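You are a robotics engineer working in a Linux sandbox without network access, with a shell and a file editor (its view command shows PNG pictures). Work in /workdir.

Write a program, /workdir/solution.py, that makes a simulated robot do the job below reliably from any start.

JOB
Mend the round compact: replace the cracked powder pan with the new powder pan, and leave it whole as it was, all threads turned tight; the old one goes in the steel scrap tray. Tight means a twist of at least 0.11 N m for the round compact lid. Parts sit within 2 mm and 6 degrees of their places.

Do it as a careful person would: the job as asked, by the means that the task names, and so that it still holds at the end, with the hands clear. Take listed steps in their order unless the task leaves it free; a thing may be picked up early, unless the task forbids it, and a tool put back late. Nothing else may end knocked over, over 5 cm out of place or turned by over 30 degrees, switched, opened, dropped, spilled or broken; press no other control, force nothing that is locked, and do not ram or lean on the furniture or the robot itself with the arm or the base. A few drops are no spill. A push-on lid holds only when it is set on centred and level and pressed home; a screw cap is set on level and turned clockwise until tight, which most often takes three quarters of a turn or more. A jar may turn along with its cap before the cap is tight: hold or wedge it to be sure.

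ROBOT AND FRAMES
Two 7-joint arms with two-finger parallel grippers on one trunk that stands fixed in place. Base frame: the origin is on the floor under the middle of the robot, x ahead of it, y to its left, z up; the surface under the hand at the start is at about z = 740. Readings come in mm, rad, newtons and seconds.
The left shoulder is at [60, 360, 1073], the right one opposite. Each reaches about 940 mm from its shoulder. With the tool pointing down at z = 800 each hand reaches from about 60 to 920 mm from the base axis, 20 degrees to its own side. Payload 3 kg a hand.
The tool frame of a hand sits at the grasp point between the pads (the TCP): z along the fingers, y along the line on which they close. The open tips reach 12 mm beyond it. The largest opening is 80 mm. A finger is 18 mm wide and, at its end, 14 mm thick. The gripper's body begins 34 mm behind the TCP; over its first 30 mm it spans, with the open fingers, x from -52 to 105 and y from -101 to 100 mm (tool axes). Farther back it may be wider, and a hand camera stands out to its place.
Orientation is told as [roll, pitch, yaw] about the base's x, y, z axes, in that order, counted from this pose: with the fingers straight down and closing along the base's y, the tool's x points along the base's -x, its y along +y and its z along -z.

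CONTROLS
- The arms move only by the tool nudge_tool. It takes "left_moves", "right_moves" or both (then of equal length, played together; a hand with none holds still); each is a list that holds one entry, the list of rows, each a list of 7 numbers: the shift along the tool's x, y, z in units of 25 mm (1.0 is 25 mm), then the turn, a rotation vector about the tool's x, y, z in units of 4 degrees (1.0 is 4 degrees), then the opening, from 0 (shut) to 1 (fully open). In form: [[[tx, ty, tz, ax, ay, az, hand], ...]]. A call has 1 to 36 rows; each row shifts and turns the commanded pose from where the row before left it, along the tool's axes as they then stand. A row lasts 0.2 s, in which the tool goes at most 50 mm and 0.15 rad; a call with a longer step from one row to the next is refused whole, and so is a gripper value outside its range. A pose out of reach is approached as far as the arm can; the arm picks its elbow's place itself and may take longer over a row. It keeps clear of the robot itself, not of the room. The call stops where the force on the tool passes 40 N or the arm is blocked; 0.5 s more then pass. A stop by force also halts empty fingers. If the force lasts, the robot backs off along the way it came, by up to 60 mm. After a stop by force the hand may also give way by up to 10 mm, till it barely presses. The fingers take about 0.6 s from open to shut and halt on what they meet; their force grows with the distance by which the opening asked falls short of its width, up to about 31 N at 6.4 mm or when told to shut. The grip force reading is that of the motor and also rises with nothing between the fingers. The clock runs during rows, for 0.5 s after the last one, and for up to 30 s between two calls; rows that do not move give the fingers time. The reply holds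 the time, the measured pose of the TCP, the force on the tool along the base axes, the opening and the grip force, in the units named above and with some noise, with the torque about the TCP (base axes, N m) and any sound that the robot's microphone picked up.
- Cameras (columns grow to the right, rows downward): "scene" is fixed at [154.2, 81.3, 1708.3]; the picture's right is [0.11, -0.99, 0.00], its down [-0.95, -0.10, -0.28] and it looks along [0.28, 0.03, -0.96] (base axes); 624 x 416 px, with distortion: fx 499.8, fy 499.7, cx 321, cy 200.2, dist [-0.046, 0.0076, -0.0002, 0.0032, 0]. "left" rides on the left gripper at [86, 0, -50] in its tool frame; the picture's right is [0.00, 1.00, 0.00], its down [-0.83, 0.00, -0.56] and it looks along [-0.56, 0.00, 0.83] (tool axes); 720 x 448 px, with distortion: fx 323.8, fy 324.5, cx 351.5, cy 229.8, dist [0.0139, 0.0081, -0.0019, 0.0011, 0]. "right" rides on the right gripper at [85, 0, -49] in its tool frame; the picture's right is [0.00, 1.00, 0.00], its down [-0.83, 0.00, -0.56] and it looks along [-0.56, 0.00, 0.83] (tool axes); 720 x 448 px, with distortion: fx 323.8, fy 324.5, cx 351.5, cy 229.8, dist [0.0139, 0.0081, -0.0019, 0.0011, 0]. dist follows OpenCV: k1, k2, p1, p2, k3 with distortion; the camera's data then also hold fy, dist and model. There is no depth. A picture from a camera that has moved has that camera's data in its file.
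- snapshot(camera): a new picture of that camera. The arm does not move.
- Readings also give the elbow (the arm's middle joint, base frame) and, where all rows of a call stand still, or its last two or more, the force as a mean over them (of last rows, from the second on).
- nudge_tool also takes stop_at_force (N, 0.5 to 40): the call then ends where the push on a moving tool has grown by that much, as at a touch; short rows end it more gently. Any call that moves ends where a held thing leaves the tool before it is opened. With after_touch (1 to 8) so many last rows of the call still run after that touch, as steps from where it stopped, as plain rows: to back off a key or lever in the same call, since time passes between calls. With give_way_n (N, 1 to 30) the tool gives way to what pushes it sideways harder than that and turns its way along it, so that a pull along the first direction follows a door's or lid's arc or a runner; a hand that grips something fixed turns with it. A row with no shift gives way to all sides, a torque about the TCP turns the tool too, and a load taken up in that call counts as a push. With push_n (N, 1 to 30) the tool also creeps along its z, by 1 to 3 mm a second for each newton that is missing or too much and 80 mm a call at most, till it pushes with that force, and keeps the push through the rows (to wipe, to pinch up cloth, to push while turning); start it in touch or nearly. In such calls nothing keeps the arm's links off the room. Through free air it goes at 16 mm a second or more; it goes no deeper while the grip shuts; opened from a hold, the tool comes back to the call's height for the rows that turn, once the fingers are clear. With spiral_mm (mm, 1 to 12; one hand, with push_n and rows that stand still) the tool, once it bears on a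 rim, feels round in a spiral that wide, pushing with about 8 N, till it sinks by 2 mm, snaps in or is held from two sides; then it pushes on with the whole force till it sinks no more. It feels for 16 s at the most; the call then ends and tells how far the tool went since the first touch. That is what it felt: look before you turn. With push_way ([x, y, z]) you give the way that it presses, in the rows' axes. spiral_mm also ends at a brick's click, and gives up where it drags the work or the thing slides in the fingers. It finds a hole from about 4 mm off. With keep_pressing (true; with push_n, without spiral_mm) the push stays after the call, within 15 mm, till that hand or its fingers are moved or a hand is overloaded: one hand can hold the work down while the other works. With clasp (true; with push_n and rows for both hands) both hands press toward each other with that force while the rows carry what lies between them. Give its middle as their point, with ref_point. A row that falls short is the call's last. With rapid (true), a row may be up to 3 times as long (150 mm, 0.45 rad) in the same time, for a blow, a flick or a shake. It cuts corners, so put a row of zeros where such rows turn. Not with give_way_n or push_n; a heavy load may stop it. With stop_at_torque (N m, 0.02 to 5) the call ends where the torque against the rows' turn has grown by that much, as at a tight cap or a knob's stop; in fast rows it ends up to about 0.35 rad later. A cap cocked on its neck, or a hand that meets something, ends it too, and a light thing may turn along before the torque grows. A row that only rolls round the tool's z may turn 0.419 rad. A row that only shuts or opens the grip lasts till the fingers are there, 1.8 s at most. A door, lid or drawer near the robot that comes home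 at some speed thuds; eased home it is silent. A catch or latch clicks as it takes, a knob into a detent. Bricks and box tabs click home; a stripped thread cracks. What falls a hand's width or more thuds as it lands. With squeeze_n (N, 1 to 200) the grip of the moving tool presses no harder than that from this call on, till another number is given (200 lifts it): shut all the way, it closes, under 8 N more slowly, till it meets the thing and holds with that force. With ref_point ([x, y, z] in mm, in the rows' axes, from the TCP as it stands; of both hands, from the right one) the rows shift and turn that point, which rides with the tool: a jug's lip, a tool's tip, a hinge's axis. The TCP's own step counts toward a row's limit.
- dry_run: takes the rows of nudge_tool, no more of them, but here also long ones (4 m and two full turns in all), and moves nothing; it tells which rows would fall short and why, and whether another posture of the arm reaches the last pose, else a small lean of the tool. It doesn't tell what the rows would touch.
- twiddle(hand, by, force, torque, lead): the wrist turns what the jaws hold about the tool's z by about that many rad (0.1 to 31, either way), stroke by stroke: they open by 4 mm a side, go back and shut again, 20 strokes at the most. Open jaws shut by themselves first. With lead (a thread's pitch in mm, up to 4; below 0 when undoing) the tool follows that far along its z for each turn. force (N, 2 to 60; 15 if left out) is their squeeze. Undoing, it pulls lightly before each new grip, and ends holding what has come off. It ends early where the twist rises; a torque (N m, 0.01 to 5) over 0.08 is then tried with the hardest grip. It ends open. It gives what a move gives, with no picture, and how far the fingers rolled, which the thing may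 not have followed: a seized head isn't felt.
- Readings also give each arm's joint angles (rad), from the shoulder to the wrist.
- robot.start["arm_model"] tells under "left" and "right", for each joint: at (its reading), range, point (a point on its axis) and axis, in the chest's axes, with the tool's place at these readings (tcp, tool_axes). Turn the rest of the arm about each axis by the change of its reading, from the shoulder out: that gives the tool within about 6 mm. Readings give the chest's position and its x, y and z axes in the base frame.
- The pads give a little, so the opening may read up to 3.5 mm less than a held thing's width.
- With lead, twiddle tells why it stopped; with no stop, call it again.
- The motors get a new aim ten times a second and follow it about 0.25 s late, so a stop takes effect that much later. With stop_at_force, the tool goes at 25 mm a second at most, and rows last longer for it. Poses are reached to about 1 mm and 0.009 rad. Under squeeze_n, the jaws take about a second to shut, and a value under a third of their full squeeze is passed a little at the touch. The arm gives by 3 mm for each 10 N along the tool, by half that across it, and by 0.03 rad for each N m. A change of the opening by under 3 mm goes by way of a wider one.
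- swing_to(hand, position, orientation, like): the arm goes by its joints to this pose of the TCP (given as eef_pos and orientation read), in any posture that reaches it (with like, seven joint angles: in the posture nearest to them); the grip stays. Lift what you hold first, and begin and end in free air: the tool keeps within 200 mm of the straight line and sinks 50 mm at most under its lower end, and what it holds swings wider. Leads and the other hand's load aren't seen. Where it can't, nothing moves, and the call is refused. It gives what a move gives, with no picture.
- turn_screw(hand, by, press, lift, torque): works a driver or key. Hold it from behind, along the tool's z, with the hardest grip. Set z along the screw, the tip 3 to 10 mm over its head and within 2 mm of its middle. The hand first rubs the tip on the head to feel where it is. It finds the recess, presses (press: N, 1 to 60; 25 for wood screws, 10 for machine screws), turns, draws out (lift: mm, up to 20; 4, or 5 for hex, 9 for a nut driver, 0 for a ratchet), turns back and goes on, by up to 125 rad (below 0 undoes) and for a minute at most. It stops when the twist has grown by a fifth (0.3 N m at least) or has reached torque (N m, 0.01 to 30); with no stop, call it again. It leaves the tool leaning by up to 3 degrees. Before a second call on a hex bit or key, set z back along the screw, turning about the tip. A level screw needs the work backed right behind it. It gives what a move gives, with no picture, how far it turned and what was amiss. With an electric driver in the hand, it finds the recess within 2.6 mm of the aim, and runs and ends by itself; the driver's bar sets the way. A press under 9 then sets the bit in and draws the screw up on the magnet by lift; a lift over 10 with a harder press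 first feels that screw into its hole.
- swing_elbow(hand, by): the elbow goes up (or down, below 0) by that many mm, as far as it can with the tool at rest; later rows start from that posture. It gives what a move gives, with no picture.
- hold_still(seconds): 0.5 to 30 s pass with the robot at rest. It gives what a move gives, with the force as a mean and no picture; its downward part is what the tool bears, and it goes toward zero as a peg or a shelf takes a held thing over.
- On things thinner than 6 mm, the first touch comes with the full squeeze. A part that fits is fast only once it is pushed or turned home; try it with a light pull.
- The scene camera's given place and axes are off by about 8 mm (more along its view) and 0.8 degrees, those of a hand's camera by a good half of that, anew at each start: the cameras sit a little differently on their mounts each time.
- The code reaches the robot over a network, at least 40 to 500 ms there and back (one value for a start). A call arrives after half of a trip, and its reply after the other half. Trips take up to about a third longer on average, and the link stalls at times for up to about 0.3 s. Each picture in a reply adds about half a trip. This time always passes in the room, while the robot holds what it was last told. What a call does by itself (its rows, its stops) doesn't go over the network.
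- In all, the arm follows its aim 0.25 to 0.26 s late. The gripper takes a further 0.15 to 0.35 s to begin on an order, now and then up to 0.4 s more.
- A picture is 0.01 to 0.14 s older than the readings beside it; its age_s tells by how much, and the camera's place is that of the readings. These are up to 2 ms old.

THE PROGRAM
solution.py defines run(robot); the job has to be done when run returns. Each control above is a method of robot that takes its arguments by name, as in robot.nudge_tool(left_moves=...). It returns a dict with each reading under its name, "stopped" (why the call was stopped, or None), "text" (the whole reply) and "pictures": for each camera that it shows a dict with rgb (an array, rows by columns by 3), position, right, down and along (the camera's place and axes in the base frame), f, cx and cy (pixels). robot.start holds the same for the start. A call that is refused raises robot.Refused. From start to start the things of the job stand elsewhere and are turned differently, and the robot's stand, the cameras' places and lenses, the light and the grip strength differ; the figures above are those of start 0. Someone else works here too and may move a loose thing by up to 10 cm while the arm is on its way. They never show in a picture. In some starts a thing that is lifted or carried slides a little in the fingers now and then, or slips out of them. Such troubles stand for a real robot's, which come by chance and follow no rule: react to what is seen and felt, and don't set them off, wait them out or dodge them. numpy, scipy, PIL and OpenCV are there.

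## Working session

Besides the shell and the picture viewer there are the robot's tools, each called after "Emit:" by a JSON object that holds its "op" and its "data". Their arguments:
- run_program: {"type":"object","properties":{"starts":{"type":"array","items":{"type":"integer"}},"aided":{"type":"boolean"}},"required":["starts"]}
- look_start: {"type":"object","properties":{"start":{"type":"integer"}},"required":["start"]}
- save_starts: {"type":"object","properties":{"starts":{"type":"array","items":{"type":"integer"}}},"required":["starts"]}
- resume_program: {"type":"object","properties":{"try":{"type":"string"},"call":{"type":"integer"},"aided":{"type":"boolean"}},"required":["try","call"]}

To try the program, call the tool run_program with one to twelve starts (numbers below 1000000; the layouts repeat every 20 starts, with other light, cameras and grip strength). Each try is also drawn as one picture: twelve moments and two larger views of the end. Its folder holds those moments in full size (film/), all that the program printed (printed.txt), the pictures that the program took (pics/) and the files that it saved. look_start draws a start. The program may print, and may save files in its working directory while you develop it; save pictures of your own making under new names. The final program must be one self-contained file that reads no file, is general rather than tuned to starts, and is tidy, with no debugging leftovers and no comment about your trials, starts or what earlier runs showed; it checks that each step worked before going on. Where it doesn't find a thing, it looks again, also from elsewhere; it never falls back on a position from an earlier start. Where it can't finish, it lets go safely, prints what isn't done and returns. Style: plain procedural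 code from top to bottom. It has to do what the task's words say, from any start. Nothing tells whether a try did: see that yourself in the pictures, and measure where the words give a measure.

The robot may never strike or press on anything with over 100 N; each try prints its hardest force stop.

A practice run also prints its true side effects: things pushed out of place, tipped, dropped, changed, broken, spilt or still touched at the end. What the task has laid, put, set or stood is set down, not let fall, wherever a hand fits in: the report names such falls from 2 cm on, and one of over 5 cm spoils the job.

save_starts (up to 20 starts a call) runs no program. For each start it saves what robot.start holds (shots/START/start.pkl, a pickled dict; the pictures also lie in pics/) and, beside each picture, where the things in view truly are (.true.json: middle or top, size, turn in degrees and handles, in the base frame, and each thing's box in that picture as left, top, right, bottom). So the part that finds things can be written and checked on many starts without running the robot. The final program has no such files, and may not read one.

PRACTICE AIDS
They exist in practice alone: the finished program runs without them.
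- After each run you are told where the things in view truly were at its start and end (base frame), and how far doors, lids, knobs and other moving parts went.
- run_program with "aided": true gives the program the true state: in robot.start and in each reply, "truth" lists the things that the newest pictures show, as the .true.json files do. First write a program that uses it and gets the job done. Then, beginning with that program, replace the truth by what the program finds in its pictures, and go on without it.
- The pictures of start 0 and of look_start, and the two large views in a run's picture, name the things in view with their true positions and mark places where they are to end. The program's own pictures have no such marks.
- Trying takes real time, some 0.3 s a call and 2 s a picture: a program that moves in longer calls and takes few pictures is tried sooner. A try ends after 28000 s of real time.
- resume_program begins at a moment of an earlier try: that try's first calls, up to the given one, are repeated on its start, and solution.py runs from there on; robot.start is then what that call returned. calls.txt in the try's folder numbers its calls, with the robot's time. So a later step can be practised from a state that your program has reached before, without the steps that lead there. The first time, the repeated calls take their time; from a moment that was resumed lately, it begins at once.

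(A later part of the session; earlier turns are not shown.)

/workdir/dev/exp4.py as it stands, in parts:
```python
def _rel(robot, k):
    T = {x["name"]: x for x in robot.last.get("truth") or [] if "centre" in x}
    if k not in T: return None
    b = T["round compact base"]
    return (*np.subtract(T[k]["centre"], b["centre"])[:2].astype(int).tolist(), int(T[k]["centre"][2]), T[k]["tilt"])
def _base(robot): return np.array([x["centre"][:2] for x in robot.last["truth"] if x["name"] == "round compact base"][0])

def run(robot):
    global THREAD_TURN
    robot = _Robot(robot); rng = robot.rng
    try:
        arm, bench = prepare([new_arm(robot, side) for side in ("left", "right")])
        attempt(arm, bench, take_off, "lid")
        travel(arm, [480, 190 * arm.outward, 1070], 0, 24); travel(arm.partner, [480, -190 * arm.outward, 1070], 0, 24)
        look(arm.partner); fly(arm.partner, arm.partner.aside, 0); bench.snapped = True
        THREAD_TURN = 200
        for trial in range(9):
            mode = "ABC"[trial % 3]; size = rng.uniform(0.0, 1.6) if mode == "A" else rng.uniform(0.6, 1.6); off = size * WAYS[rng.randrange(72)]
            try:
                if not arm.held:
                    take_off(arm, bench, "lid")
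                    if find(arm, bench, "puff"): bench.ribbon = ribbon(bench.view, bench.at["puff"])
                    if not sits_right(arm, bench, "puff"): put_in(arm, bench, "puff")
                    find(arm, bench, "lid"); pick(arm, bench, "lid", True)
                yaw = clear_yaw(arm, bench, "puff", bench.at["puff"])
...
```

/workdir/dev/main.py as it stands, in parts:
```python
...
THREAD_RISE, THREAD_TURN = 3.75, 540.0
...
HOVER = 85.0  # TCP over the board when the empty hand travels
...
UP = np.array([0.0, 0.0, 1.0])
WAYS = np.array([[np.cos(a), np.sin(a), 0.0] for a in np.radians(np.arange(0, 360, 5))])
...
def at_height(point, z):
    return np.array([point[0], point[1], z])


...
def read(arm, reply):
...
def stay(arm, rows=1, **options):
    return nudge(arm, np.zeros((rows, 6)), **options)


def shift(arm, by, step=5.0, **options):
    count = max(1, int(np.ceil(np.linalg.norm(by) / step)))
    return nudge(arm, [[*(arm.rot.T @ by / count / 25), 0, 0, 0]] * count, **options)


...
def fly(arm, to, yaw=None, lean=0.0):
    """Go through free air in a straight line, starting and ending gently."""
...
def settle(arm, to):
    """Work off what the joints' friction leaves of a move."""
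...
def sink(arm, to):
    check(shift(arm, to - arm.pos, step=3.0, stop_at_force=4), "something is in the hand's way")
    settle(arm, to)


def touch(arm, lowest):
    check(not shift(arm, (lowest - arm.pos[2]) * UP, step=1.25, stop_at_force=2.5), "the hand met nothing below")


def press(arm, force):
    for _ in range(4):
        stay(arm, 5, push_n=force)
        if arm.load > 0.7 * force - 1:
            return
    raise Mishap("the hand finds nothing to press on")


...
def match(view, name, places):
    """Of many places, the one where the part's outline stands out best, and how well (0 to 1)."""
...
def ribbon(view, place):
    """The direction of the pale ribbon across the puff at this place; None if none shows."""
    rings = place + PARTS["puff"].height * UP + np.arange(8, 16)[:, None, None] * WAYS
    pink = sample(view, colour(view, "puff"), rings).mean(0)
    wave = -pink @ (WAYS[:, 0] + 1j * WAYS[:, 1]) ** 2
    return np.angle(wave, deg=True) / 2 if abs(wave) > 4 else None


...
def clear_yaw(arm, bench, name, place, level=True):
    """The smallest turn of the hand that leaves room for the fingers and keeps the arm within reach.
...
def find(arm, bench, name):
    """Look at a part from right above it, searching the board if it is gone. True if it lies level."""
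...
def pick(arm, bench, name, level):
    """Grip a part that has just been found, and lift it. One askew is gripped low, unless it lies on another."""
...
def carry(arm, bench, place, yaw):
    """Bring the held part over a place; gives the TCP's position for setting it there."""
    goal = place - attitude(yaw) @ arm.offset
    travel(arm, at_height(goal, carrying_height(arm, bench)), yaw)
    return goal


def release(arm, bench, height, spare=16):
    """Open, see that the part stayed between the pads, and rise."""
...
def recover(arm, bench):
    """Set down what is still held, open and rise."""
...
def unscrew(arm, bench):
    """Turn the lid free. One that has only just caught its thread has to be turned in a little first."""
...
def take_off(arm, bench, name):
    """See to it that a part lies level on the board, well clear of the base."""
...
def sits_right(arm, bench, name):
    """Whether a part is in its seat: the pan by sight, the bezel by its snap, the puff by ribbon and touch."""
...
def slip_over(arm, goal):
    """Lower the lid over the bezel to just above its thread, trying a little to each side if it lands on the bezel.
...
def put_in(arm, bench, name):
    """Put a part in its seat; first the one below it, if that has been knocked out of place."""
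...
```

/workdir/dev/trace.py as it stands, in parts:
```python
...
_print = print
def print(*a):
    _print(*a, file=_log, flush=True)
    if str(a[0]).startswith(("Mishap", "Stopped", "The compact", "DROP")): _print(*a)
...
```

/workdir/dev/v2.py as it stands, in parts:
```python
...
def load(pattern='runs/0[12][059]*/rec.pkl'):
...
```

```bash
cd /workdir; grep -h "^END" runs/045_*/trace.txt; grep -c "slip_over>shift" runs/045_*/trace.txt | tr '\n' ' '; echo; grep -v "settle\|let_go" runs/045_start102/trace.txt | grep -B22 -m1 "^Mishap" | sed -e 's/stopped in row \([0-9]*\) ([a-z]* hand): the \(force\|torque\).*/STOP\1/' | cut -c1-160; echo; grep -v "settle\|let_go" runs/045_start105/trace.txt | grep -B14 -m1 "^Mishap" | sed -e 's/stopped in row \([0-9]*\) ([a-z]* hand): the \(force\|torque\).*/STOP\1/' | cut -c1-160;  echo; grep -v "settle\|let_go" runs/045_start103/trace.txt | grep -B8 -A8 -m1 "^Mishap" | sed -e 's/stopped in row \([0-9]*\) ([a-z]* hand): the \(force\|torque\).*/STOP\1/' | cut -c1-160
```

```text
END pan [0, 0] z770 t0 y129 bezel [0, 0] z776 t0 y-30 puff [0, -1] z785 t0 y0 lid [0, 0] z780 t0 y23
END pan [0, 1] z770 t0 y-36 bezel [0, 0] z776 t0 y15 puff [1, 0] z785 t0 y1 lid [0, 0] z780 t0 y33
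END pan [0, -1] z770 t0 y104 bezel [0, 0] z776 t0 y-33 puff [1, -2] z785 t1 y-1 lid [0, 0] z780 t0 y97
END pan [0, 1] z770 t0 y108 bezel [0, 0] z776 t0 y-29 puff [-1, 0] z785 t0 y0 lid [0, 0] z780 t0 y68
END pan [0, 0] z770 t0 y22 bezel [0, 0] z776 t0 y0 puff [-1, 1] z785 t0 y-2 lid [0, 0] z780 t0 y49
END pan [0, 0] z770 t0 y112 bezel [0, 0] z776 t0 y2 puff [0, 0] z785 t0 y1 lid [0, 0] z780 t0 y54
END pan [0, 0] z770 t0 y109 bezel [0, 0] z776 t0 y-1 puff [0, 0] z785 t0 y0 lid [0, 0] z780 t0 y53
END pan [0, 0] z770 t0 y40 bezel [0, 0] z776 t0 y1 puff [-1, -1] z785 t0 y0 lid [0, 0] z780 t0 y56
END pan [0, 0] z770 t0 y51 bezel [0, 0] z776 t0 y0 puff [0, 0] z785 t0 y1 lid [0, 0] z780 t0 y54
END pan [0, 0] z770 t0 y-146 bezel [0, 0] z776 t0 y0 puff [-1, 0] z785 t0 y0 lid [0, 0] z780 t0 y47
END pan [-1, 0] z770 t0 y-66 bezel [0, 0] z776 t0 y-15 puff [-1, 0] z785 t0 y-1 lid [0, 0] z780 t0 y50
END pan [0, 0] z770 t0 y-83 bezel [0, 0] z776 t0 y0 puff [0, 0] z785 t0 y0 lid [0, 0] z780 t0 y53
runs/045_start100/trace.txt:1 runs/045_start101/trace.txt:1 runs/045_start102/trace.txt:1 runs/045_start103/trace.txt:1 runs/045_start104/trace.txt:1 runs/045_start105/trace.txt:1 runs/045_start106/trace.txt:1 runs/045_start107/trace.txt:1 runs/045_start108/trace.txt:1 runs/045_start109/trace.txt:1 runs/045_start110/trace.txt:1 runs/045_start111/trace.txt:1 
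   199 put_in>seat>press_home>press>stay 355.8 [536.1, 40.6, 789.7] 0 F [-2.6, 4.9, 14.7] T 0.0 w 48.3 42.5
   200 put_in>seat>press_home>ease>shift 356.9 [535.2, 40.6, 788.3] 0 F [0.6, -0.2, 0.4] T -0.01 w 48.3 42.8
   201 put_in>seat>press_home>turn_over>fly 360.3 [535.1, 39.2, 943.2] 0 F [-0.8, 0.8, -0.4] T -0.04 w 48.3 42.9
   202 put_in>seat>press_home>turn_over>swing left 363.5 [499.9, 0.3, 942.2] [-90.  45.  -0.] [-44.  53.  69. 132.  84.  41. -25.] w 48.3 None
   203 put_in>seat>press_home>turn_over>swing right 366.8 [499.6, -126.0, 941.9] [-90.  45. 180.] [ -8.  19.  12. 138.  92.  85.  68.] w 79.9 None
   204 put_in>seat>press_home>turn_over>sink>shift 374.6 [499.5, -17.2, 942.3] -180 F [0.3, 0.3, 0.0] T 0.01 w 79.9 0.1
   205 put_in>seat>press_home>turn_over>sink>shift 375.4 [499.4, -15.0, 942.1] -180 F [0.3, 0.0, -0.6] T -0.04 w 79.9 0.0
   207 put_in>seat>press_home>turn_over>stay 378.0 [499.7, -15.9, 942.4] -180 F [-0.3, -0.7, 1.0] T -0.04 w 48.1 42.8
   212 put_in>seat>press_home>turn_over>retire>shift 385.3 [500.2, 70.5, 942.9] 0 F [0.1, 0.4, 1.4] T -0.04 w 80.0 0.1
   213 put_in>seat>press_home>turn_over>retire>swing left 388.5 [380.0, 479.9, 1069.3] [0. 0. 0.] [-20. -37.  -0. 154.  -0.  63. -20.] w 80.0 None
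   214 put_in>seat>press_home>turn_over>swing right 392.2 [500.1, 0.2, 942.2] [0. 0. 0.] [ 32.  13.   7. 122.  -2.  45.  41.] w 48.1 None
   215 put_in>seat>press_home>turn_over>recover>park>set_down>carry>travel>fly 393.8 [457.1, -25.7, 942.7] 0 F [-0.7, 0.0, -0.1] T -0.01 w 48.1 42.7
   216 put_in>seat>press_home>turn_over>recover>park>set_down>carry>travel>fly 396.9 [457.3, -25.5, 806.5] 0 F [0.6, 0.3, 0.7] T -0.02 w 48.1 42.3
   217 put_in>seat>press_home>turn_over>recover>park>set_down>shift 399.7 [457.8, -23.1, 776.2] 0 F [1.0, -1.1, 0.3] T 0.05 w 48.1 42.8
   218 put_in>seat>press_home>turn_over>recover>park>set_down>touch>shift 402.2 [457.6, -23.8, 767.1] 0 F [0.1, 0.7, -0.2] T -0.01 w 48.1 42.6 STOP9
      truth round compact base [535.0, 41.0, 760.0] tilt 0
      truth gold bezel [458.0, -23.0, 758.0] tilt 180
   223 put_in>seat>press_home>turn_over>recover>park>set_down>release>look picture 34
   224 put_in>seat>press_home>turn_over>recover>park>set_down>release>fly 409.1 [457.6, -24.2, 838.4] 0 F [0.0, -0.6, -1.0] T -0.01 w 65.6 0.1
   225 put_in>seat>press_home>turn_over>recover>fly 410.4 [457.4, -24.4, 837.3] 0 F [0.5, -0.8, -0.1] T 0.02 w 65.6 0.1
   230 put_in>seat>press_home>turn_over>retire>shift 417.6 [457.7, -24.0, 906.6] 0 F [0.4, 0.0, 0.5] T 0.01 w 80.0 0.0
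   231 put_in>seat>press_home>turn_over>retire>swing right 419.9 [379.8, -480.4, 1070.3] [ 0. -0.  0.] [  3. -40. -21. 154. -15.  65.  -8.] w 80.0 None
Mishap: the bezel stands 6.1 mm too high.

   148 scrap>scrap>find_tray>travel>fly 301.7 [497.0, 152.1, 882.5] 0 F [0.3, 0.3, -0.2] T -0.03 w 49.7 0.1
   149 scrap>scrap>find_tray>look picture 23
   150 scrap>scrap>lies_level>find>travel>fly 304.8 [544.9, 179.2, 883.3] 30 F [-0.1, 0.5, -0.3] T 0.01 w 49.7 0.0
   151 scrap>scrap>lies_level>find>travel>fly 306.1 [546.1, 178.6, 838.1] 30 F [-0.7, 0.0, 0.4] T 0.0 w 49.7 0.0
   152 scrap>scrap>lies_level>find>look picture 24
      note cracked pan [497.9 151.2 756.1] err [-0.1 -0.8  0.1]
   153 put_in>take_off>lies_level>find>travel>fly 310.8 [570.4, -102.1, 836.0] 0 F [0.0, -0.3, -1.0] T -0.01 w 49.7 0.0
   154 put_in>take_off>lies_level>find>look picture 25
      note new pan [ 521.2 -107.7  752.1] err [ 0.2 -0.7  0.1]
   155 put_in>seat>find>travel>fly 313.0 [575.5, -107.5, 837.7] 0 F [-0.3, -0.1, 0.1] T 0.06 w 49.7 0.1
   156 put_in>seat>find>look picture 26
      note new pan [ 521.2 -107.6  752.1] err [ 0.2 -0.6  0.1]
   157 put_in>seat>pick>travel>fly 315.1 [521.6, -106.7, 837.5] 0 F [0.9, -0.2, -0.2] T 0.0 w 56.0 0.2
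   159 put_in>seat>pick>sink>shift 321.5 [520.9, -109.1, 776.7] 0 F [-0.5, -0.1, 0.0] T 0.0 w 55.7 0.0 STOP23
Mishap: something is in the hand's way.

   218 put_in>sits_right>find>look picture 37
      note bezel [458.4  23.  769.3] err [ 0.4 -0.   0.3]
   219 put_in>seat>find>travel>fly 451.2 [412.3, 41.9, 836.1] 0 F [0.1, 0.3, -0.3] T 0.01 w 66.1 0.0
   220 put_in>seat>find>look picture 38
      note puff [357.3  43.4 752.3] err [0.3 0.4 0.3]
   221 put_in>seat>pick>travel>fly 454.2 [357.8, 46.1, 835.9] 0 F [-0.5, 0.2, -0.6] T -0.01 w 57.8 0.0
   224 put_in>seat>pick>sink>shift 462.3 [358.5, 44.2, 769.8] 0 F [-0.1, -0.6, -0.2] T 0.0 w 57.8 0.0
   227 put_in>seat>pick>stay 467.0 [357.4, 42.9, 768.9] 0 F [0.3, 0.2, -0.1] T 0.0 w 0.0 18.0
Mishap: the fingers closed to 0 mm, which isn't the puff.
   232 recover>fly 474.6 [356.1, 44.3, 838.2] 0 F [-0.1, -0.4, -0.5] T 0.01 w 25.9 0.0
   233 look_round>travel>fly 477.9 [358.3, 43.4, 1051.0] 0 F [-1.0, 0.8, -1.0] T 0.01 w 25.9 0.0
   234 look_round>travel>fly 479.9 [429.7, 76.2, 1053.1] 0 F [-0.3, -1.1, 0.7] T 0.05 w 25.9 0.1
      truth powder puff [323.0, 0.0, 757.0] tilt 0
   235 look_round>look picture 39
   236 put_in>take_off>lies_level>find>travel>fly 483.9 [376.5, 2.0, 1052.2] 0 F [-0.3, -0.4, 0.7] T 0.0 w 25.9 0.0
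   237 put_in>take_off>lies_level>find>travel>fly 487.3 [379.0, 1.3, 836.9] 0 F [-0.5, 0.5, 0.6] T 0.0 w 25.9 0.0
   238 put_in>take_off>lies_level>find>look picture 40
```

```bash
cd /workdir; f() { sed -e 's/stopped in row \([0-9]*\) ([a-z]* hand): the \(force\|torque\).*/STOP\1/' -e 's/put_in>//g' | cut -c1-150; }; awk '{ if ($1 ~ /^[0-9]+$/) n=$1; if (n>=160 && n<=200) print }' runs/045_start102/trace.txt | grep -v let_go | f; grep -n "truth powder puff\|note puff\|note bezel\|truth round compact base" runs/045_start102/trace.txt | tail -20
```

```text
   160 seat>pick>sink>settle>shift 297.3 [442.8, 7.0, 770.9] 0 F [0.4, 0.1, -0.7] T -0.01 w 55.8 0.1
   161 seat>pick>sink>settle>shift 298.1 [444.2, 6.8, 770.8] 0 F [-0.6, -0.3, -0.4] T -0.01 w 55.8 0.1
   162 seat>pick>sink>settle>shift 298.9 [444.1, 6.5, 772.0] 0 F [0.0, -0.2, 0.5] T 0.01 w 55.8 0.0
   163 seat>pick>sink>settle>shift 299.8 [444.1, 7.3, 770.6] 0 F [-0.2, -0.5, 0.3] T 0.04 w 55.8 0.0
   164 seat>pick>sink>settle>shift 300.6 [443.0, 6.9, 770.4] 0 F [0.2, -0.3, -0.2] T -0.03 w 55.8 0.0
   165 seat>pick>stay 302.3 [443.0, 6.9, 770.4] 0 F [0.6, 0.3, 0.1] T -0.01 w 38.3 42.7
   166 seat>pick>fly 303.7 [444.0, 6.5, 812.1] 0 F [0.9, 0.6, -0.3] T 0.01 w 38.3 42.9
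   167 seat>find>travel>fly 307.0 [586.6, 29.6, 810.5] -15 F [0.3, -0.9, 0.0] T -0.02 w 38.3 42.8
      truth new powder pan [587.0, 29.0, 799.0] tilt 0
      in hand new pan [ 0. -1. -0.] tilt 0
   168 seat>find>look picture 27
      note base [534.9  43.1 752.2] err [-0.1  0.1  0.2]
   169 seat>carry>travel>fly 309.0 [534.1, 43.4, 810.7] -15 F [0.0, -0.1, -0.6] T 0.0 w 38.3 42.5
   170 seat>sink>shift 311.1 [534.6, 42.8, 790.3] -15 F [0.4, -0.2, -0.4] T -0.01 w 37.8 41.2
   171 seat>press_home>touch>shift 313.3 [534.4, 43.4, 783.1] -15 F [0.5, -0.1, 0.8] T 0.03 w 37.8 41.5 STOP8
   172 seat>press_home>press>stay 314.9 [534.7, 43.1, 782.9] -15 F [-1.4, -0.1, 6.0] T -0.02 w 37.8 41.5
      truth new powder pan [535.0, 42.0, 770.0] tilt 0
   178 seat>release>look picture 28
   179 seat>release>fly 322.3 [535.8, 42.9, 836.5] -15 F [-0.2, -0.3, 0.2] T 0.01 w 55.6 0.0
   180 sits_right>find>travel>fly 323.7 [590.5, 43.7, 837.6] 0 F [0.5, -1.1, -0.4] T -0.02 w 55.6 0.1
   181 sits_right>find>look picture 29
      note new pan [534.7  42.2 764.2] err [-0.3  0.2  0.2]
   182 take_off>lies_level>find>travel>fly 326.7 [517.1, -101.2, 838.2] 0 F [-0.5, 0.0, -0.2] T 0.04 w 55.6 0.1
   183 take_off>lies_level>find>look picture 30
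      note bezel [464.8 -99.2 752.2] err [-0.2 -0.2  0.2]
   184 sits_right>find>travel>fly 329.6 [591.3, 43.9, 836.9] 0 F [-0.5, 0.3, -0.2] T 0.02 w 55.6 0.1
   185 sits_right>find>look picture 31
      note new pan [534.6  42.1 764.2] err [-0.4  0.1  0.2]
   186 seat>find>travel>fly 332.6 [520.4, -99.6, 837.9] 0 F [0.4, -0.2, -1.1] T 0.02 w 55.6 0.0
   187 seat>find>look picture 32
      note bezel [464.8 -99.2 752.2] err [-0.2 -0.2  0.2]
   188 seat>pick>travel>fly 334.3 [465.1, -99.8, 837.3] 1 F [0.1, -0.3, 0.1] T 0.0 w 65.7 0.1
   189 seat>pick>settle>shift 335.1 [464.8, -98.9, 837.0] 1 F [-0.1, 0.0, -0.4] T 0.01 w 65.7 0.0
   190 seat>pick>sink>shift 340.5 [463.8, -98.6, 767.8] 1 F [0.3, -0.3, 1.1] T 0.01 w 65.7 0.0
   191 seat>pick>sink>settle>shift 341.3 [465.2, -98.8, 766.6] 1 F [0.1, -0.1, 0.0] T -0.01 w 65.7 0.0
   192 seat>pick>stay 343.1 [465.0, -99.2, 766.6] 1 F [0.7, 0.2, -0.6] T 0.02 w 48.3 42.4
   193 seat>pick>fly 344.5 [465.2, -97.2, 806.8] 0 F [-0.5, -0.4, -0.1] T 0.02 w 48.3 43.1
   194 seat>find>travel>fly 348.9 [589.0, 40.5, 807.0] 0 F [0.3, 0.5, 0.2] T 0.02 w 48.3 42.8
      truth gold bezel [589.0, 40.0, 799.0] tilt 0
      in hand bezel [-0. -1.  0.] tilt 0
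   195 seat>find>look picture 33
      note new pan [534.5  42.  764.2] err [-0.5 -0.   0.2]
   196 seat>carry>travel>fly 351.0 [534.5, 41.8, 806.7] 0 F [0.5, 0.2, -0.2] T 0.03 w 48.3 42.6
   197 seat>sink>shift 352.6 [535.2, 41.8, 795.3] 0 F [0.8, -0.9, 0.1] T 0.04 w 48.3 43.3
   198 seat>press_home>touch>shift 354.2 [535.3, 40.7, 791.3] 0 F [-0.3, 0.5, 0.3] T 0.03 w 48.3 43.3 STOP5
   199 seat>press_home>press>stay 355.8 [536.1, 40.6, 789.7] 0 F [-2.6, 4.9, 14.7] T 0.0 w 48.3 42.5
   200 seat>press_home>ease>shift 356.9 [535.2, 40.6, 788.3] 0 F [0.6, -0.2, 0.4] T -0.01 w 48.3 42.8
280:      note bezel [457.8 -23.6 752.2] err [-0.2 -0.6  0.2]
291:      note bezel [457.3 -23.6 752.2] err [-0.7 -0.6  0.2]
357:      note bezel [447.5 -11.8 752.2] err [0.5 0.2 0.2]
368:      note bezel [447.2 -11.8 752.2] err [0.2 0.2 0.2]
398:      note bezel [535.8  41.8 769.2] err [-0.2 -0.2  0.2]
405:      note puff [426.1 100.6 752.2] err [ 0.1 -0.4  0.2]
413:      note bezel [535.7  41.8 769.2] err [-0.3 -0.2  0.2]
416:      note puff [425.8 100.7 752.2] err [-0.2 -0.3  0.2]
428:      truth powder puff [589.0, 26.0, 800.0] tilt 1
431:      note bezel [535.4  41.9 769.2] err [-0.6 -0.1  0.2]
442:      truth powder puff [536.0, 41.0, 785.0] tilt 0
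447:      note puff [535.2  40.9 779.2] err [-0.8 -0.1  0.2]
468:      note puff [535.6  41.1 779.2] err [-0.4  0.1  0.2]
487:      note puff [535.6  41.1 779.2] err [0.6 0.1 0.2]
496:      truth powder puff [537.0, 40.0, 785.0] tilt 2
514:      truth powder puff [537.0, 39.0, 785.0] tilt 1
528:      truth round compact base [538.0, 39.0, 760.0] tilt 0
530:      truth powder puff [538.0, 37.0, 785.0] tilt 2
547:      truth round compact base [541.0, 37.0, 760.0] tilt 0
549:      truth powder puff [542.0, 35.0, 785.0] tilt 1
```

```bash
cd /workdir; python3 - <<'E'
import pickle,numpy as np
R=pickle.load(open('runs/045_start102/rec.pkl','rb'))
for i,r in enumerate(R[-20:],len(R)-20):
    T=r['truth']; print(i,r['n'],r['tag'][-40:],*[(k[-5:],[int(x) for x in T[k]['centre']],T[k]['tilt']) for k in ('round compact base','gold bezel','powder puff')])
E
```

```text
47 340 put_in>sits_right>find>look (' base', [536, 42, 760], 0) ('bezel', [536, 42, 776], 0) (' puff', [426, 101, 757], 0)
48 343 look_round>look (' base', [536, 42, 760], 0) ('bezel', [536, 42, 776], 0) (' puff', [426, 101, 757], 0)
49 346 put_in>take_off>lies_level>find>look (' base', [536, 42, 760], 0) ('bezel', [536, 42, 776], 0) (' puff', [426, 101, 757], 0)
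50 353 put_in>sits_right>find>look (' base', [536, 42, 760], 0) ('bezel', [536, 42, 776], 0) (' puff', [426, 101, 757], 0)
51 355 put_in>seat>find>look (' base', [536, 42, 760], 0) ('bezel', [536, 42, 776], 0) (' puff', [426, 101, 757], 0)
52 367 put_in>seat>find>look (' base', [536, 42, 760], 0) ('bezel', [536, 42, 776], 0) (' puff', [589, 26, 800], 1)
53 378 put_in>seat>release>look (' base', [536, 42, 760], 0) ('bezel', [536, 42, 776], 0) (' puff', [536, 41, 785], 0)
54 381 put_in>sits_right>find>look (' base', [536, 42, 760], 0) ('bezel', [536, 42, 776], 0) (' puff', [536, 41, 785], 0)
55 391 look_round>look (' base', [536, 42, 760], 0) ('bezel', [536, 42, 776], 0) (' puff', [536, 41, 785], 0)
56 394 ose>put_in>take_off>lies_level>find>look (' base', [536, 42, 760], 0) ('bezel', [536, 42, 776], 0) (' puff', [536, 41, 785], 0)
57 400 close>put_in>sits_right>find>look (' base', [536, 42, 760], 0) ('bezel', [536, 42, 776], 0) (' puff', [536, 41, 785], 0)
58 408 close>put_in>seat>find>look (' base', [536, 42, 760], 0) ('bezel', [536, 42, 776], 0) (' puff', [535, 41, 785], 0)
59 415 close>put_in>seat>find>look (' base', [536, 42, 760], 0) ('bezel', [536, 42, 776], 0) (' puff', [535, 41, 785], 0)
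60 424 close>put_in>seat>release>look (' base', [536, 41, 760], 0) ('bezel', [536, 41, 776], 0) (' puff', [537, 40, 785], 2)
61 427 close>put_in>sits_right>find>look (' base', [536, 41, 760], 0) ('bezel', [536, 41, 776], 0) (' puff', [537, 40, 785], 2)
62 439 close>sits_right>find>look (' base', [536, 40, 760], 0) ('bezel', [536, 40, 776], 0) (' puff', [537, 39, 785], 1)
63 450 close>sits_right>find>look (' base', [538, 39, 760], 0) ('bezel', [538, 39, 776], 0) (' puff', [538, 37, 785], 2)
64 463 look_round>look (' base', [541, 37, 760], 0) ('bezel', [541, 37, 776], 0) (' puff', [542, 35, 785], 1)
65 466 scrap>scrap>find_tray>look (' base', [541, 37, 760], 0) ('bezel', [541, 37, 776], 0) (' puff', [542, 35, 785], 1)
66 469 scrap>scrap>lies_level>find>look (' base', [541, 37, 760], 0) ('bezel', [541, 37, 776], 0) (' puff', [542, 35, 785], 1)
```

```bash
cd /workdir; f() { sed -e 's/stopped in row \([0-9]*\) ([a-z]* hand): the \(force\|torque\).*/STOP\1/' -e 's/put_in>//g' | cut -c1-150; }; awk '{ if ($1 ~ /^[0-9]+$/) n=$1; if (n>=408 && n<=427) print }' runs/045_start102/trace.txt | f; echo; grep -v "settle\|let_go" runs/045_start102/trace.txt | grep "press_home>touch\|press_home>press\|seat>sink>shift\|note new pan\|in hand bezel\|truth gold" | f | tail -28
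```

```text
   408 close>seat>find>look picture 58
      note lid [559.1 -56.  752.2] err [0.1 0.  0.2]
   409 close>seat>pick>travel>fly 730.4 [558.6, -55.9, 838.6] -15 F [0.6, -0.9, -0.6] T -0.01 w 75.0 0.2
   410 close>seat>pick>sink>shift 735.2 [558.2, -56.6, 776.1] -15 F [0.4, 0.1, 0.5] T -0.02 w 75.0 0.0
   411 close>seat>pick>sink>settle>shift 736.0 [559.2, -56.4, 775.9] -15 F [-0.4, -0.2, -0.2] T -0.02 w 75.0 0.0
   412 close>seat>pick>stay 737.8 [559.2, -56.4, 775.8] -15 F [0.3, 1.0, 0.7] T 0.0 w 58.0 43.0
   413 close>seat>pick>fly 739.4 [559.0, -56.8, 821.6] -15 F [0.5, -0.6, -0.2] T 0.01 w 58.0 42.5
   414 close>seat>find>travel>fly 741.9 [590.0, 41.0, 822.5] 0 F [0.2, -0.6, -0.4] T 0.0 w 58.0 42.1
      truth round compact lid [590.0, 41.0, 815.0] tilt 0
      in hand lid [-0. -0.  0.] tilt 0
   415 close>seat>find>look picture 59
      note puff [535.6  41.1 779.2] err [0.6 0.1 0.2]
   416 close>seat>carry>travel>fly 744.0 [536.1, 41.8, 822.9] 0 F [-0.7, 0.0, -0.4] T -0.03 w 58.0 42.6
   417 close>seat>sink>shift 745.0 [536.0, 41.6, 817.2] 0 F [-1.0, -0.2, 0.6] T 0.0 w 58.0 42.6
   418 close>seat>slip_over>shift 747.4 [535.6, 41.8, 796.5] 0 F [-0.2, -0.9, -0.4] T 0.01 w 58.0 43.0
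   419 close>seat>slip_over>settle>shift 748.2 [535.6, 41.9, 795.3] 0 F [0.0, 0.7, 0.2] T 0.0 w 58.0 42.5
   420 close>seat>release>let_go>stay 749.6 [535.6, 41.9, 795.3] 0 F [-0.5, 0.1, -0.2] T 0.0 w 58.5 10.5
   421 close>seat>release>let_go>stay 751.0 [535.5, 41.9, 795.3] 0 F [0.0, -0.4, 0.4] T 0.02 w 59.6 0.1
   422 close>seat>release>let_go>stay 752.2 [535.6, 41.9, 795.3] 0 F [0.2, 0.5, 0.5] T 0.0 w 63.6 0.1
   423 close>seat>release>let_go>stay 753.2 [535.6, 41.9, 795.3] 0 F [0.5, 0.1, 0.2] T -0.04 w 74.5 0.1
      truth powder puff [537.0, 40.0, 785.0] tilt 2
      truth round compact lid [536.0, 41.0, 784.0] tilt 0
   424 close>seat>release>look picture 60
   425 close>seat>release>fly 754.7 [535.7, 41.9, 837.2] 0 F [-0.1, 0.2, 0.1] T -0.03 w 74.5 0.0
   426 close>sits_right>find>travel>fly 756.0 [589.2, 43.3, 836.1] 0 F [-0.4, -0.6, 0.3] T 0.0 w 74.5 0.0
   427 close>sits_right>find>look picture 61
      note lid [536.2  41.1 768. ] err [ 0.2  0.1 -0. ]

      in hand bezel [-0. -1.  0.] tilt 0
      note new pan [534.5  42.  764.2] err [-0.5 -0.   0.2]
   197 seat>sink>shift 352.6 [535.2, 41.8, 795.3] 0 F [0.8, -0.9, 0.1] T 0.04 w 48.3 43.3
   198 seat>press_home>touch>shift 354.2 [535.3, 40.7, 791.3] 0 F [-0.3, 0.5, 0.3] T 0.03 w 48.3 43.3 STOP5
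   199 seat>press_home>press>stay 355.8 [536.1, 40.6, 789.7] 0 F [-2.6, 4.9, 14.7] T 0.0 w 48.3 42.5
      truth gold bezel [458.0, -23.0, 758.0] tilt 180
      note new pan [534.5  41.3 764.2] err [-0.5  0.3  0.2]
      truth gold bezel [588.0, 42.0, 799.0] tilt 179
      in hand bezel [-0. -0. -1.] tilt 179
      note new pan [534.4  41.1 764.2] err [-0.6  0.1  0.2]
   266 seat>sink>shift 478.7 [534.5, 41.2, 794.0] 0 F [-0.4, -0.2, 0.0] T 0.03 w 48.3 43.0
   267 seat>press_home>touch>shift 480.9 [533.9, 40.9, 788.2] 0 F [0.4, 0.8, 0.8] T -0.02 w 48.0 42.8 STOP8
   268 seat>press_home>press>stay 482.5 [534.5, 40.3, 787.7] 0 F [-1.6, 1.4, 13.4] T -0.02 w 48.0 43.4
      truth gold bezel [447.0, -12.0, 758.0] tilt 0
      note new pan [534.9  41.5 764.2] err [-0.1 -0.5  0.2]
      truth gold bezel [589.0, 42.0, 799.0] tilt 0
      in hand bezel [ 0. -0. -1.] tilt 0
      note new pan [534.9  41.6 764.2] err [-0.1 -0.4  0.2]
   329 seat>sink>shift 600.2 [534.7, 41.5, 794.2] 0 F [-0.1, -0.7, 0.0] T 0.02 w 48.2 43.0
   330 seat>press_home>touch>shift 603.2 [534.9, 41.9, 782.9] 0 F [-0.6, 0.1, 0.4] T -0.01 w 48.2 42.9 heard: snap STOP12
   331 seat>press_home>press>stay 604.8 [535.5, 41.8, 782.5] 0 F [-4.1, 2.8, 13.6] T -0.01 w 48.2 43.0
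      truth gold bezel [536.0, 42.0, 776.0] tilt 0
   369 seat>sink>shift 667.0 [535.4, 42.4, 803.1] 30 F [0.2, -0.3, 0.7] T 0.0 w 39.4 42.9
   371 seat>press_home>touch>shift 669.6 [536.0, 41.6, 796.3] 30 F [0.0, -0.8, 1.5] T 0.01 w 39.4 42.8 STOP6
   372 seat>press_home>press>stay 671.3 [536.0, 41.4, 796.2] 30 F [-1.3, -0.5, 3.4] T 0.01 w 39.4 42.7
   417 close>seat>sink>shift 745.0 [536.0, 41.6, 817.2] 0 F [-1.0, -0.2, 0.6] T 0.0 w 58.0 42.6
      truth gold bezel [538.0, 39.0, 776.0] tilt 0
      truth gold bezel [541.0, 37.0, 776.0] tilt 0
```

```bash
cd /workdir; python3 - <<'E'
s=open('dev/exp4.py').read()
head=s[:s.index('        for trial in range(9):')]
body='''        for trial in range(4):
            try:
                if not arm.held:
                    take_off(arm, bench, "lid")
                    find(arm, bench, "lid"); pick(arm, bench, "lid", True)
                yaw = clear_yaw(arm, bench, "puff", bench.at["puff"])
                find(arm, bench, "puff")
                height = bench.top + 12 + THREAD_RISE
                centre = carry(arm, bench, at_height((bench.at["puff"] + bench.at["base"]) / 2, height), yaw)
                settle(arm, at_height(centre, arm.pos[2]))
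                sink(arm, centre + 6 * UP); out = []
                for h in np.arange(3.0, -0.6, -0.45):
                    shift(arm, centre + h * UP - arm.pos, step=1.0, stop_at_force=3); z = arm.pos[2]; low = _rel(robot, "powder puff"), _rel(robot, "gold bezel")[2:], _rel(robot, "round compact lid")
                    shift(arm, centre + 6 * UP - arm.pos, step=1.5)
                    up = _rel(robot, "gold bezel")[2] > 777; out.append(z)
                    if up: break
                touch(arm, centre[2] - 6); press(arm, 3)
                _print("TRIAL", (np.array(out) - arm.pos[2]).round(1), "caught" if up else "free", "rest", round(arm.pos[2] - centre[2], 1), low, file=_log, flush=True)
                release(arm, bench, height)
                if trial < 3: find(arm, bench, "lid"); unscrew(arm, bench); pick(arm, bench, "lid", True)
            except Mishap as t:
                _print("Mishap", t, file=_log); recover(arm, bench)
    finally: pickle.dump(_rec, open("rec.pkl", "wb"))
'''
open('dev/exp5.py','w').write(head+body)
E
cat dev/main.py dev/trace.py dev/exp5.py > solution.py; python3 -m py_compile solution.py
```

```text
(no output)
```

Emit:
{"op": "run_program", "data": {"starts": [102,107,108], "aided": true}}

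```text
start 102: the program ran to its end; ended at 524 s after 301 calls; force stops 0; side effects: none; picture: runs/046_start102/film.png
truly, at the start (base frame, mm): round compact base middle [531.0, 46.0, 760.0], turned -104.0 degrees; new powder pan middle [444.0, 7.0, 758.0], turned 17.0 degrees; round compact lid middle [531.0, 46.0, 780.0], turned -104.0 degrees; scrap tray top [561.0, 179.0, 756.0], turned -91.0 degrees; steel scrap tray middle [561.0, 179.0, 759.0], turned -91.0 degrees; repairs work board middle [489.0, 15.0, 746.0], turned -91.0 degrees; compact leaflet middle [795.0, 55.0, 873.0], turned -95.0 degrees
truly, at the end (base frame, mm): round compact base middle [541.0, 39.0, 760.0], turned -90.0 degrees; new powder pan middle [444.0, 7.0, 758.0], turned 17.0 degrees; round compact lid middle [541.0, 39.0, 784.0], turned -65.0 degrees; scrap tray top [561.0, 178.0, 756.0], turned -91.0 degrees; repairs work board middle [489.0, 14.0, 746.0], turned -91.0 degrees; steel scrap tray middle [561.0, 178.0, 759.0], turned -91.0 degrees; compact leaflet middle [795.0, 55.0, 873.0], turned -95.0 degrees; pink face cloth middle [406.0, -715.0, 761.0]; black sock tray middle [635.0, -475.0, 757.0], turned -90.0 degrees; white guest towel middle [596.0, -700.0, 757.0]

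start 107: the program ran to its end; ended at 487 s after 274 calls; force stops 0; side effects: none; picture: runs/046_start107/film.png
truly, at the start (base frame, mm): round compact base middle [437.0, -19.0, 760.0], turned -95.0 degrees; new powder pan middle [416.0, -190.0, 758.0], turned -81.0 degrees; round compact lid middle [437.0, -19.0, 780.0], turned -95.0 degrees; scrap tray top [561.0, -46.0, 756.0], turned -47.0 degrees; repairs work board middle [491.0, -57.0, 746.0], turned -91.0 degrees; steel scrap tray middle [561.0, -46.0, 759.0], turned -47.0 degrees; black sock tray middle [635.0, -475.0, 757.0], turned -90.0 degrees; compact leaflet middle [793.0, -36.0, 873.0], turned -91.0 degrees
truly, at the end (base frame, mm): round compact base middle [443.0, -12.0, 760.0], turned -86.0 degrees; new powder pan middle [416.0, -190.0, 758.0], turned -81.0 degrees; powder puff middle [440.0, -8.0, 786.0], turned -76.0 degrees; gold bezel middle [443.0, -12.0, 776.0], turned -86.0 degrees; round compact lid middle [410.0, 90.0, 768.0], turned 129.0 degrees; scrap tray top [561.0, -46.0, 756.0], turned -47.0 degrees; repairs work board middle [491.0, -57.0, 746.0], turned -91.0 degrees; steel scrap tray middle [561.0, -46.0, 759.0], turned -47.0 degrees; compact leaflet middle [793.0, -36.0, 873.0], turned -91.0 degrees

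start 108: the program ran to its end; ended at 609 s after 300 calls; force stops 0; side effects: none; picture: runs/046_start108/film.png
truly, at the start (base frame, mm): round compact base middle [645.0, -150.0, 760.0], turned -46.0 degrees; new powder pan middle [504.0, -288.0, 758.0], turned 9.0 degrees; round compact lid middle [645.0, -150.0, 780.0], turned -46.0 degrees; scrap tray top [596.0, -9.0, 756.0], turned 12.0 degrees; steel scrap tray middle [596.0, -9.0, 759.0], turned 12.0 degrees; repairs work board middle [584.0, -67.0, 746.0], turned -86.0 degrees; black sock tray middle [735.0, -525.0, 757.0], turned -90.0 degrees
truly, at the end (base frame, mm): round compact base middle [656.0, -149.0, 760.0], turned -35.0 degrees; new powder pan middle [504.0, -288.0, 758.0], turned 9.0 degrees; powder puff middle [659.0, -145.0, 786.0], turned -41.0 degrees; gold bezel middle [656.0, -149.0, 776.0], turned -35.0 degrees; round compact lid middle [656.0, -149.0, 784.0], turned 10.0 degrees; scrap tray top [596.0, -8.0, 756.0], turned 12.0 degrees; repairs work board middle [584.0, -66.0, 746.0], turned -86.0 degrees; steel scrap tray middle [596.0, -8.0, 759.0], turned 12.0 degrees; compact leaflet middle [922.0, -47.0, 873.0], turned -91.0 degrees; black sock tray middle [735.0, -525.0, 757.0], turned -90.0 degrees
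```

```bash
cd /workdir; for d in runs/046_*; do echo $d; grep -h "^TRIAL\|^Mishap" $d/trace.txt | sed 's/TRIAL //; s/, /,/g'; done
```

```text
runs/046_start102
[1.6 3.3 1.5 1.2 0.7 1.5 0.1] caught rest 0.2 ((0,-1,785,1),(776,0),(0,0,784,0))
[3.2 3.  1.8 1.7 1.9 1.3 0.1] caught rest -0.4 ((0,0,785,0),(776,0),(0,0,784,0))
[3.  2.8 1.7 2.4 0.2] caught rest -0.2 ((1,0,785,0),(776,0),(0,0,784,0))
[3.7 2.9 1.2 1.7 0.8 1.7 0.8 0.1] caught rest -0.0 ((0,-5,786,8),(776,1),(0,0,784,1))
runs/046_start107
[2.7 2.8 3.7 0.5] caught rest -0.0 ((0,0,785,0),(776,0),(0,0,784,0))
[4.4 3.  2.7 2.1 1.  0.7] caught rest -0.4 ((-3,5,787,11),(776,0),(0,0,785,0))
Mishap something is in the hand's way
Mishap something is in the hand's way
runs/046_start108
[2.7 2.6 1.7 0.2] caught rest -0.0 ((-1,0,785,0),(776,0),(0,0,784,0))
[3.3 2.5 1.6 1.9 1.9 1.7 0.2] caught rest -0.1 ((-1,0,785,0),(776,0),(-1,0,784,0))
[3.  2.7 2.8 1.3 0.9] caught rest -0.4 ((1,2,786,1),(777,0),(0,0,785,0))
[3.8 2.3 2.6 1.7 0.2] caught rest 0.1 ((3,5,786,9),(776,1),(0,0,784,1))
```

```bash
cd /workdir; python3 - <<'E'
s=open('dev/exp4.py').read()
head=s[:s.index('        for trial in range(9):')]
body='''        global LID_GAP
        first = rng.randrange(len(VARIANTS))
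        for trial in range(10):
            gap, how = VARIANTS[(first + trial) % len(VARIANTS)]; off = 0.9 * WAYS[rng.randrange(72)]
            try:
                if not arm.held:
                    take_off(arm, bench, "lid")
                    if find(arm, bench, "puff"): bench.ribbon = ribbon(bench.view, bench.at["puff"])
                    if not sits_right(arm, bench, "puff") or _rel(robot, "powder puff")[3]: put_in(arm, bench, "puff")
                    find(arm, bench, "lid"); pick(arm, bench, "lid", True)
                yaw = clear_yaw(arm, bench, "puff", bench.at["puff"])
                find(arm, bench, "puff")
                height = bench.top + 12 + THREAD_RISE
                centre = carry(arm, bench, at_height((bench.at["puff"] + bench.at["base"]) / 2, height), yaw)
                settle(arm, at_height(centre, arm.pos[2]))
                sink(arm, centre + 25 * UP)
                LID_GAP = max(gap, 4.5); slip_over(arm, centre)
                b0 = _base(robot)
                settle(arm, at_height(centre + off, arm.pos[2]))
                for _ in range(5):
                    if arm.pos[2] - centre[2] > gap + 0.5: shift(arm, 0.6 * (centre[2] + gap - arm.pos[2]) * UP, step=0.8)
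                pre = ((arm.pos - centre).round(1).tolist(), "lid", _rel(robot, "round compact lid"), "puff", _rel(robot, "powder puff")); b1 = _base(robot)
                if how == "direct":
                    width, arm.held = arm.width, None
                    arm.opening = width - 2; stay(arm); arm.opening = width + 17; stay(arm)
                    fly(arm, at_height(arm.pos, bench.top + HOVER)); bench.at["lid"] = at_height(bench.at["base"], height)
                else: release(arm, bench, height)
                _print("TRIAL", gap, how, *pre, "->", "lid", _rel(robot, "round compact lid"), "b", (_base(robot) - b1).astype(int).tolist(), "puff", _rel(robot, "powder puff"), file=_log, flush=True)
                p = _rel(robot, "powder puff")
                if p and p[3] == 0 and trial < 9:
                    find(arm, bench, "lid"); unscrew(arm, bench); pick(arm, bench, "lid", True)
            except Mishap as t:
                _print("Mishap", t, file=_log); recover(arm, bench)
    finally: pickle.dump(_rec, open("rec.pkl", "wb"))
VARIANTS = [(4, "staged"), (4, "direct"), (2, "staged"), (2, "direct"), (7, "direct")]
'''
head=head.replace('    global THREAD_TURN\n','    global THREAD_TURN, LID_GAP\n'); body=body.replace('        global LID_GAP\n','')
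open('dev/exp6.py','w').write(head+body)
E
cat > dev/t18.py <<'E'
import sys,glob,re,collections,numpy as np
D=collections.defaultdict(list); M=collections.Counter()
for f in sorted(sum((glob.glob(g) for g in sys.argv[1:]),[])):
    for l in open(f):
        if l.startswith('Mishap'): M[l.strip()]+=1
        m=re.match(r'TRIAL (\S+ \S+) (\[.*?\]) lid (\(.*?\)) puff (\(.*?\)) -> lid (\(.*?\)) b (\[.*?\]) puff (\(.*?\))',l)
        if m: D[m[1]].append((f[5:17],*[np.array(eval(x),float) for x in m.groups()[1:]]))
for k,v in sorted(D.items()):
    dp=[np.linalg.norm((t[6]-t[3])[:2]) for t in v]; db=[np.linalg.norm(t[5]) for t in v]
    print(k,'n',len(v),'z %.1f'%np.mean([t[1][2] for t in v]),'lidoff %.2f'%np.mean([np.linalg.norm(t[2][:2]) for t in v]),'puffmove %.2f basemove %.2f'%(np.mean(dp),np.mean(db)),'tilted',sum(t[6][3]>0 for t in v),'lid bad',sum(t[4][2]!=784 or t[4][3]>0 for t in v))
    for t in v:
        if t[6][3]>0 or t[4][2]!=784 or t[4][3]>0: print('     ',t[0],t[1],'lid',t[2].astype(int),t[4].astype(int),'puff',t[3].astype(int),t[6].astype(int),'b',t[5].astype(int))
print(M)
E
cat dev/main.py dev/trace.py dev/exp6.py > solution.py; python3 -m py_compile solution.py
```

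```text
(no output)
```

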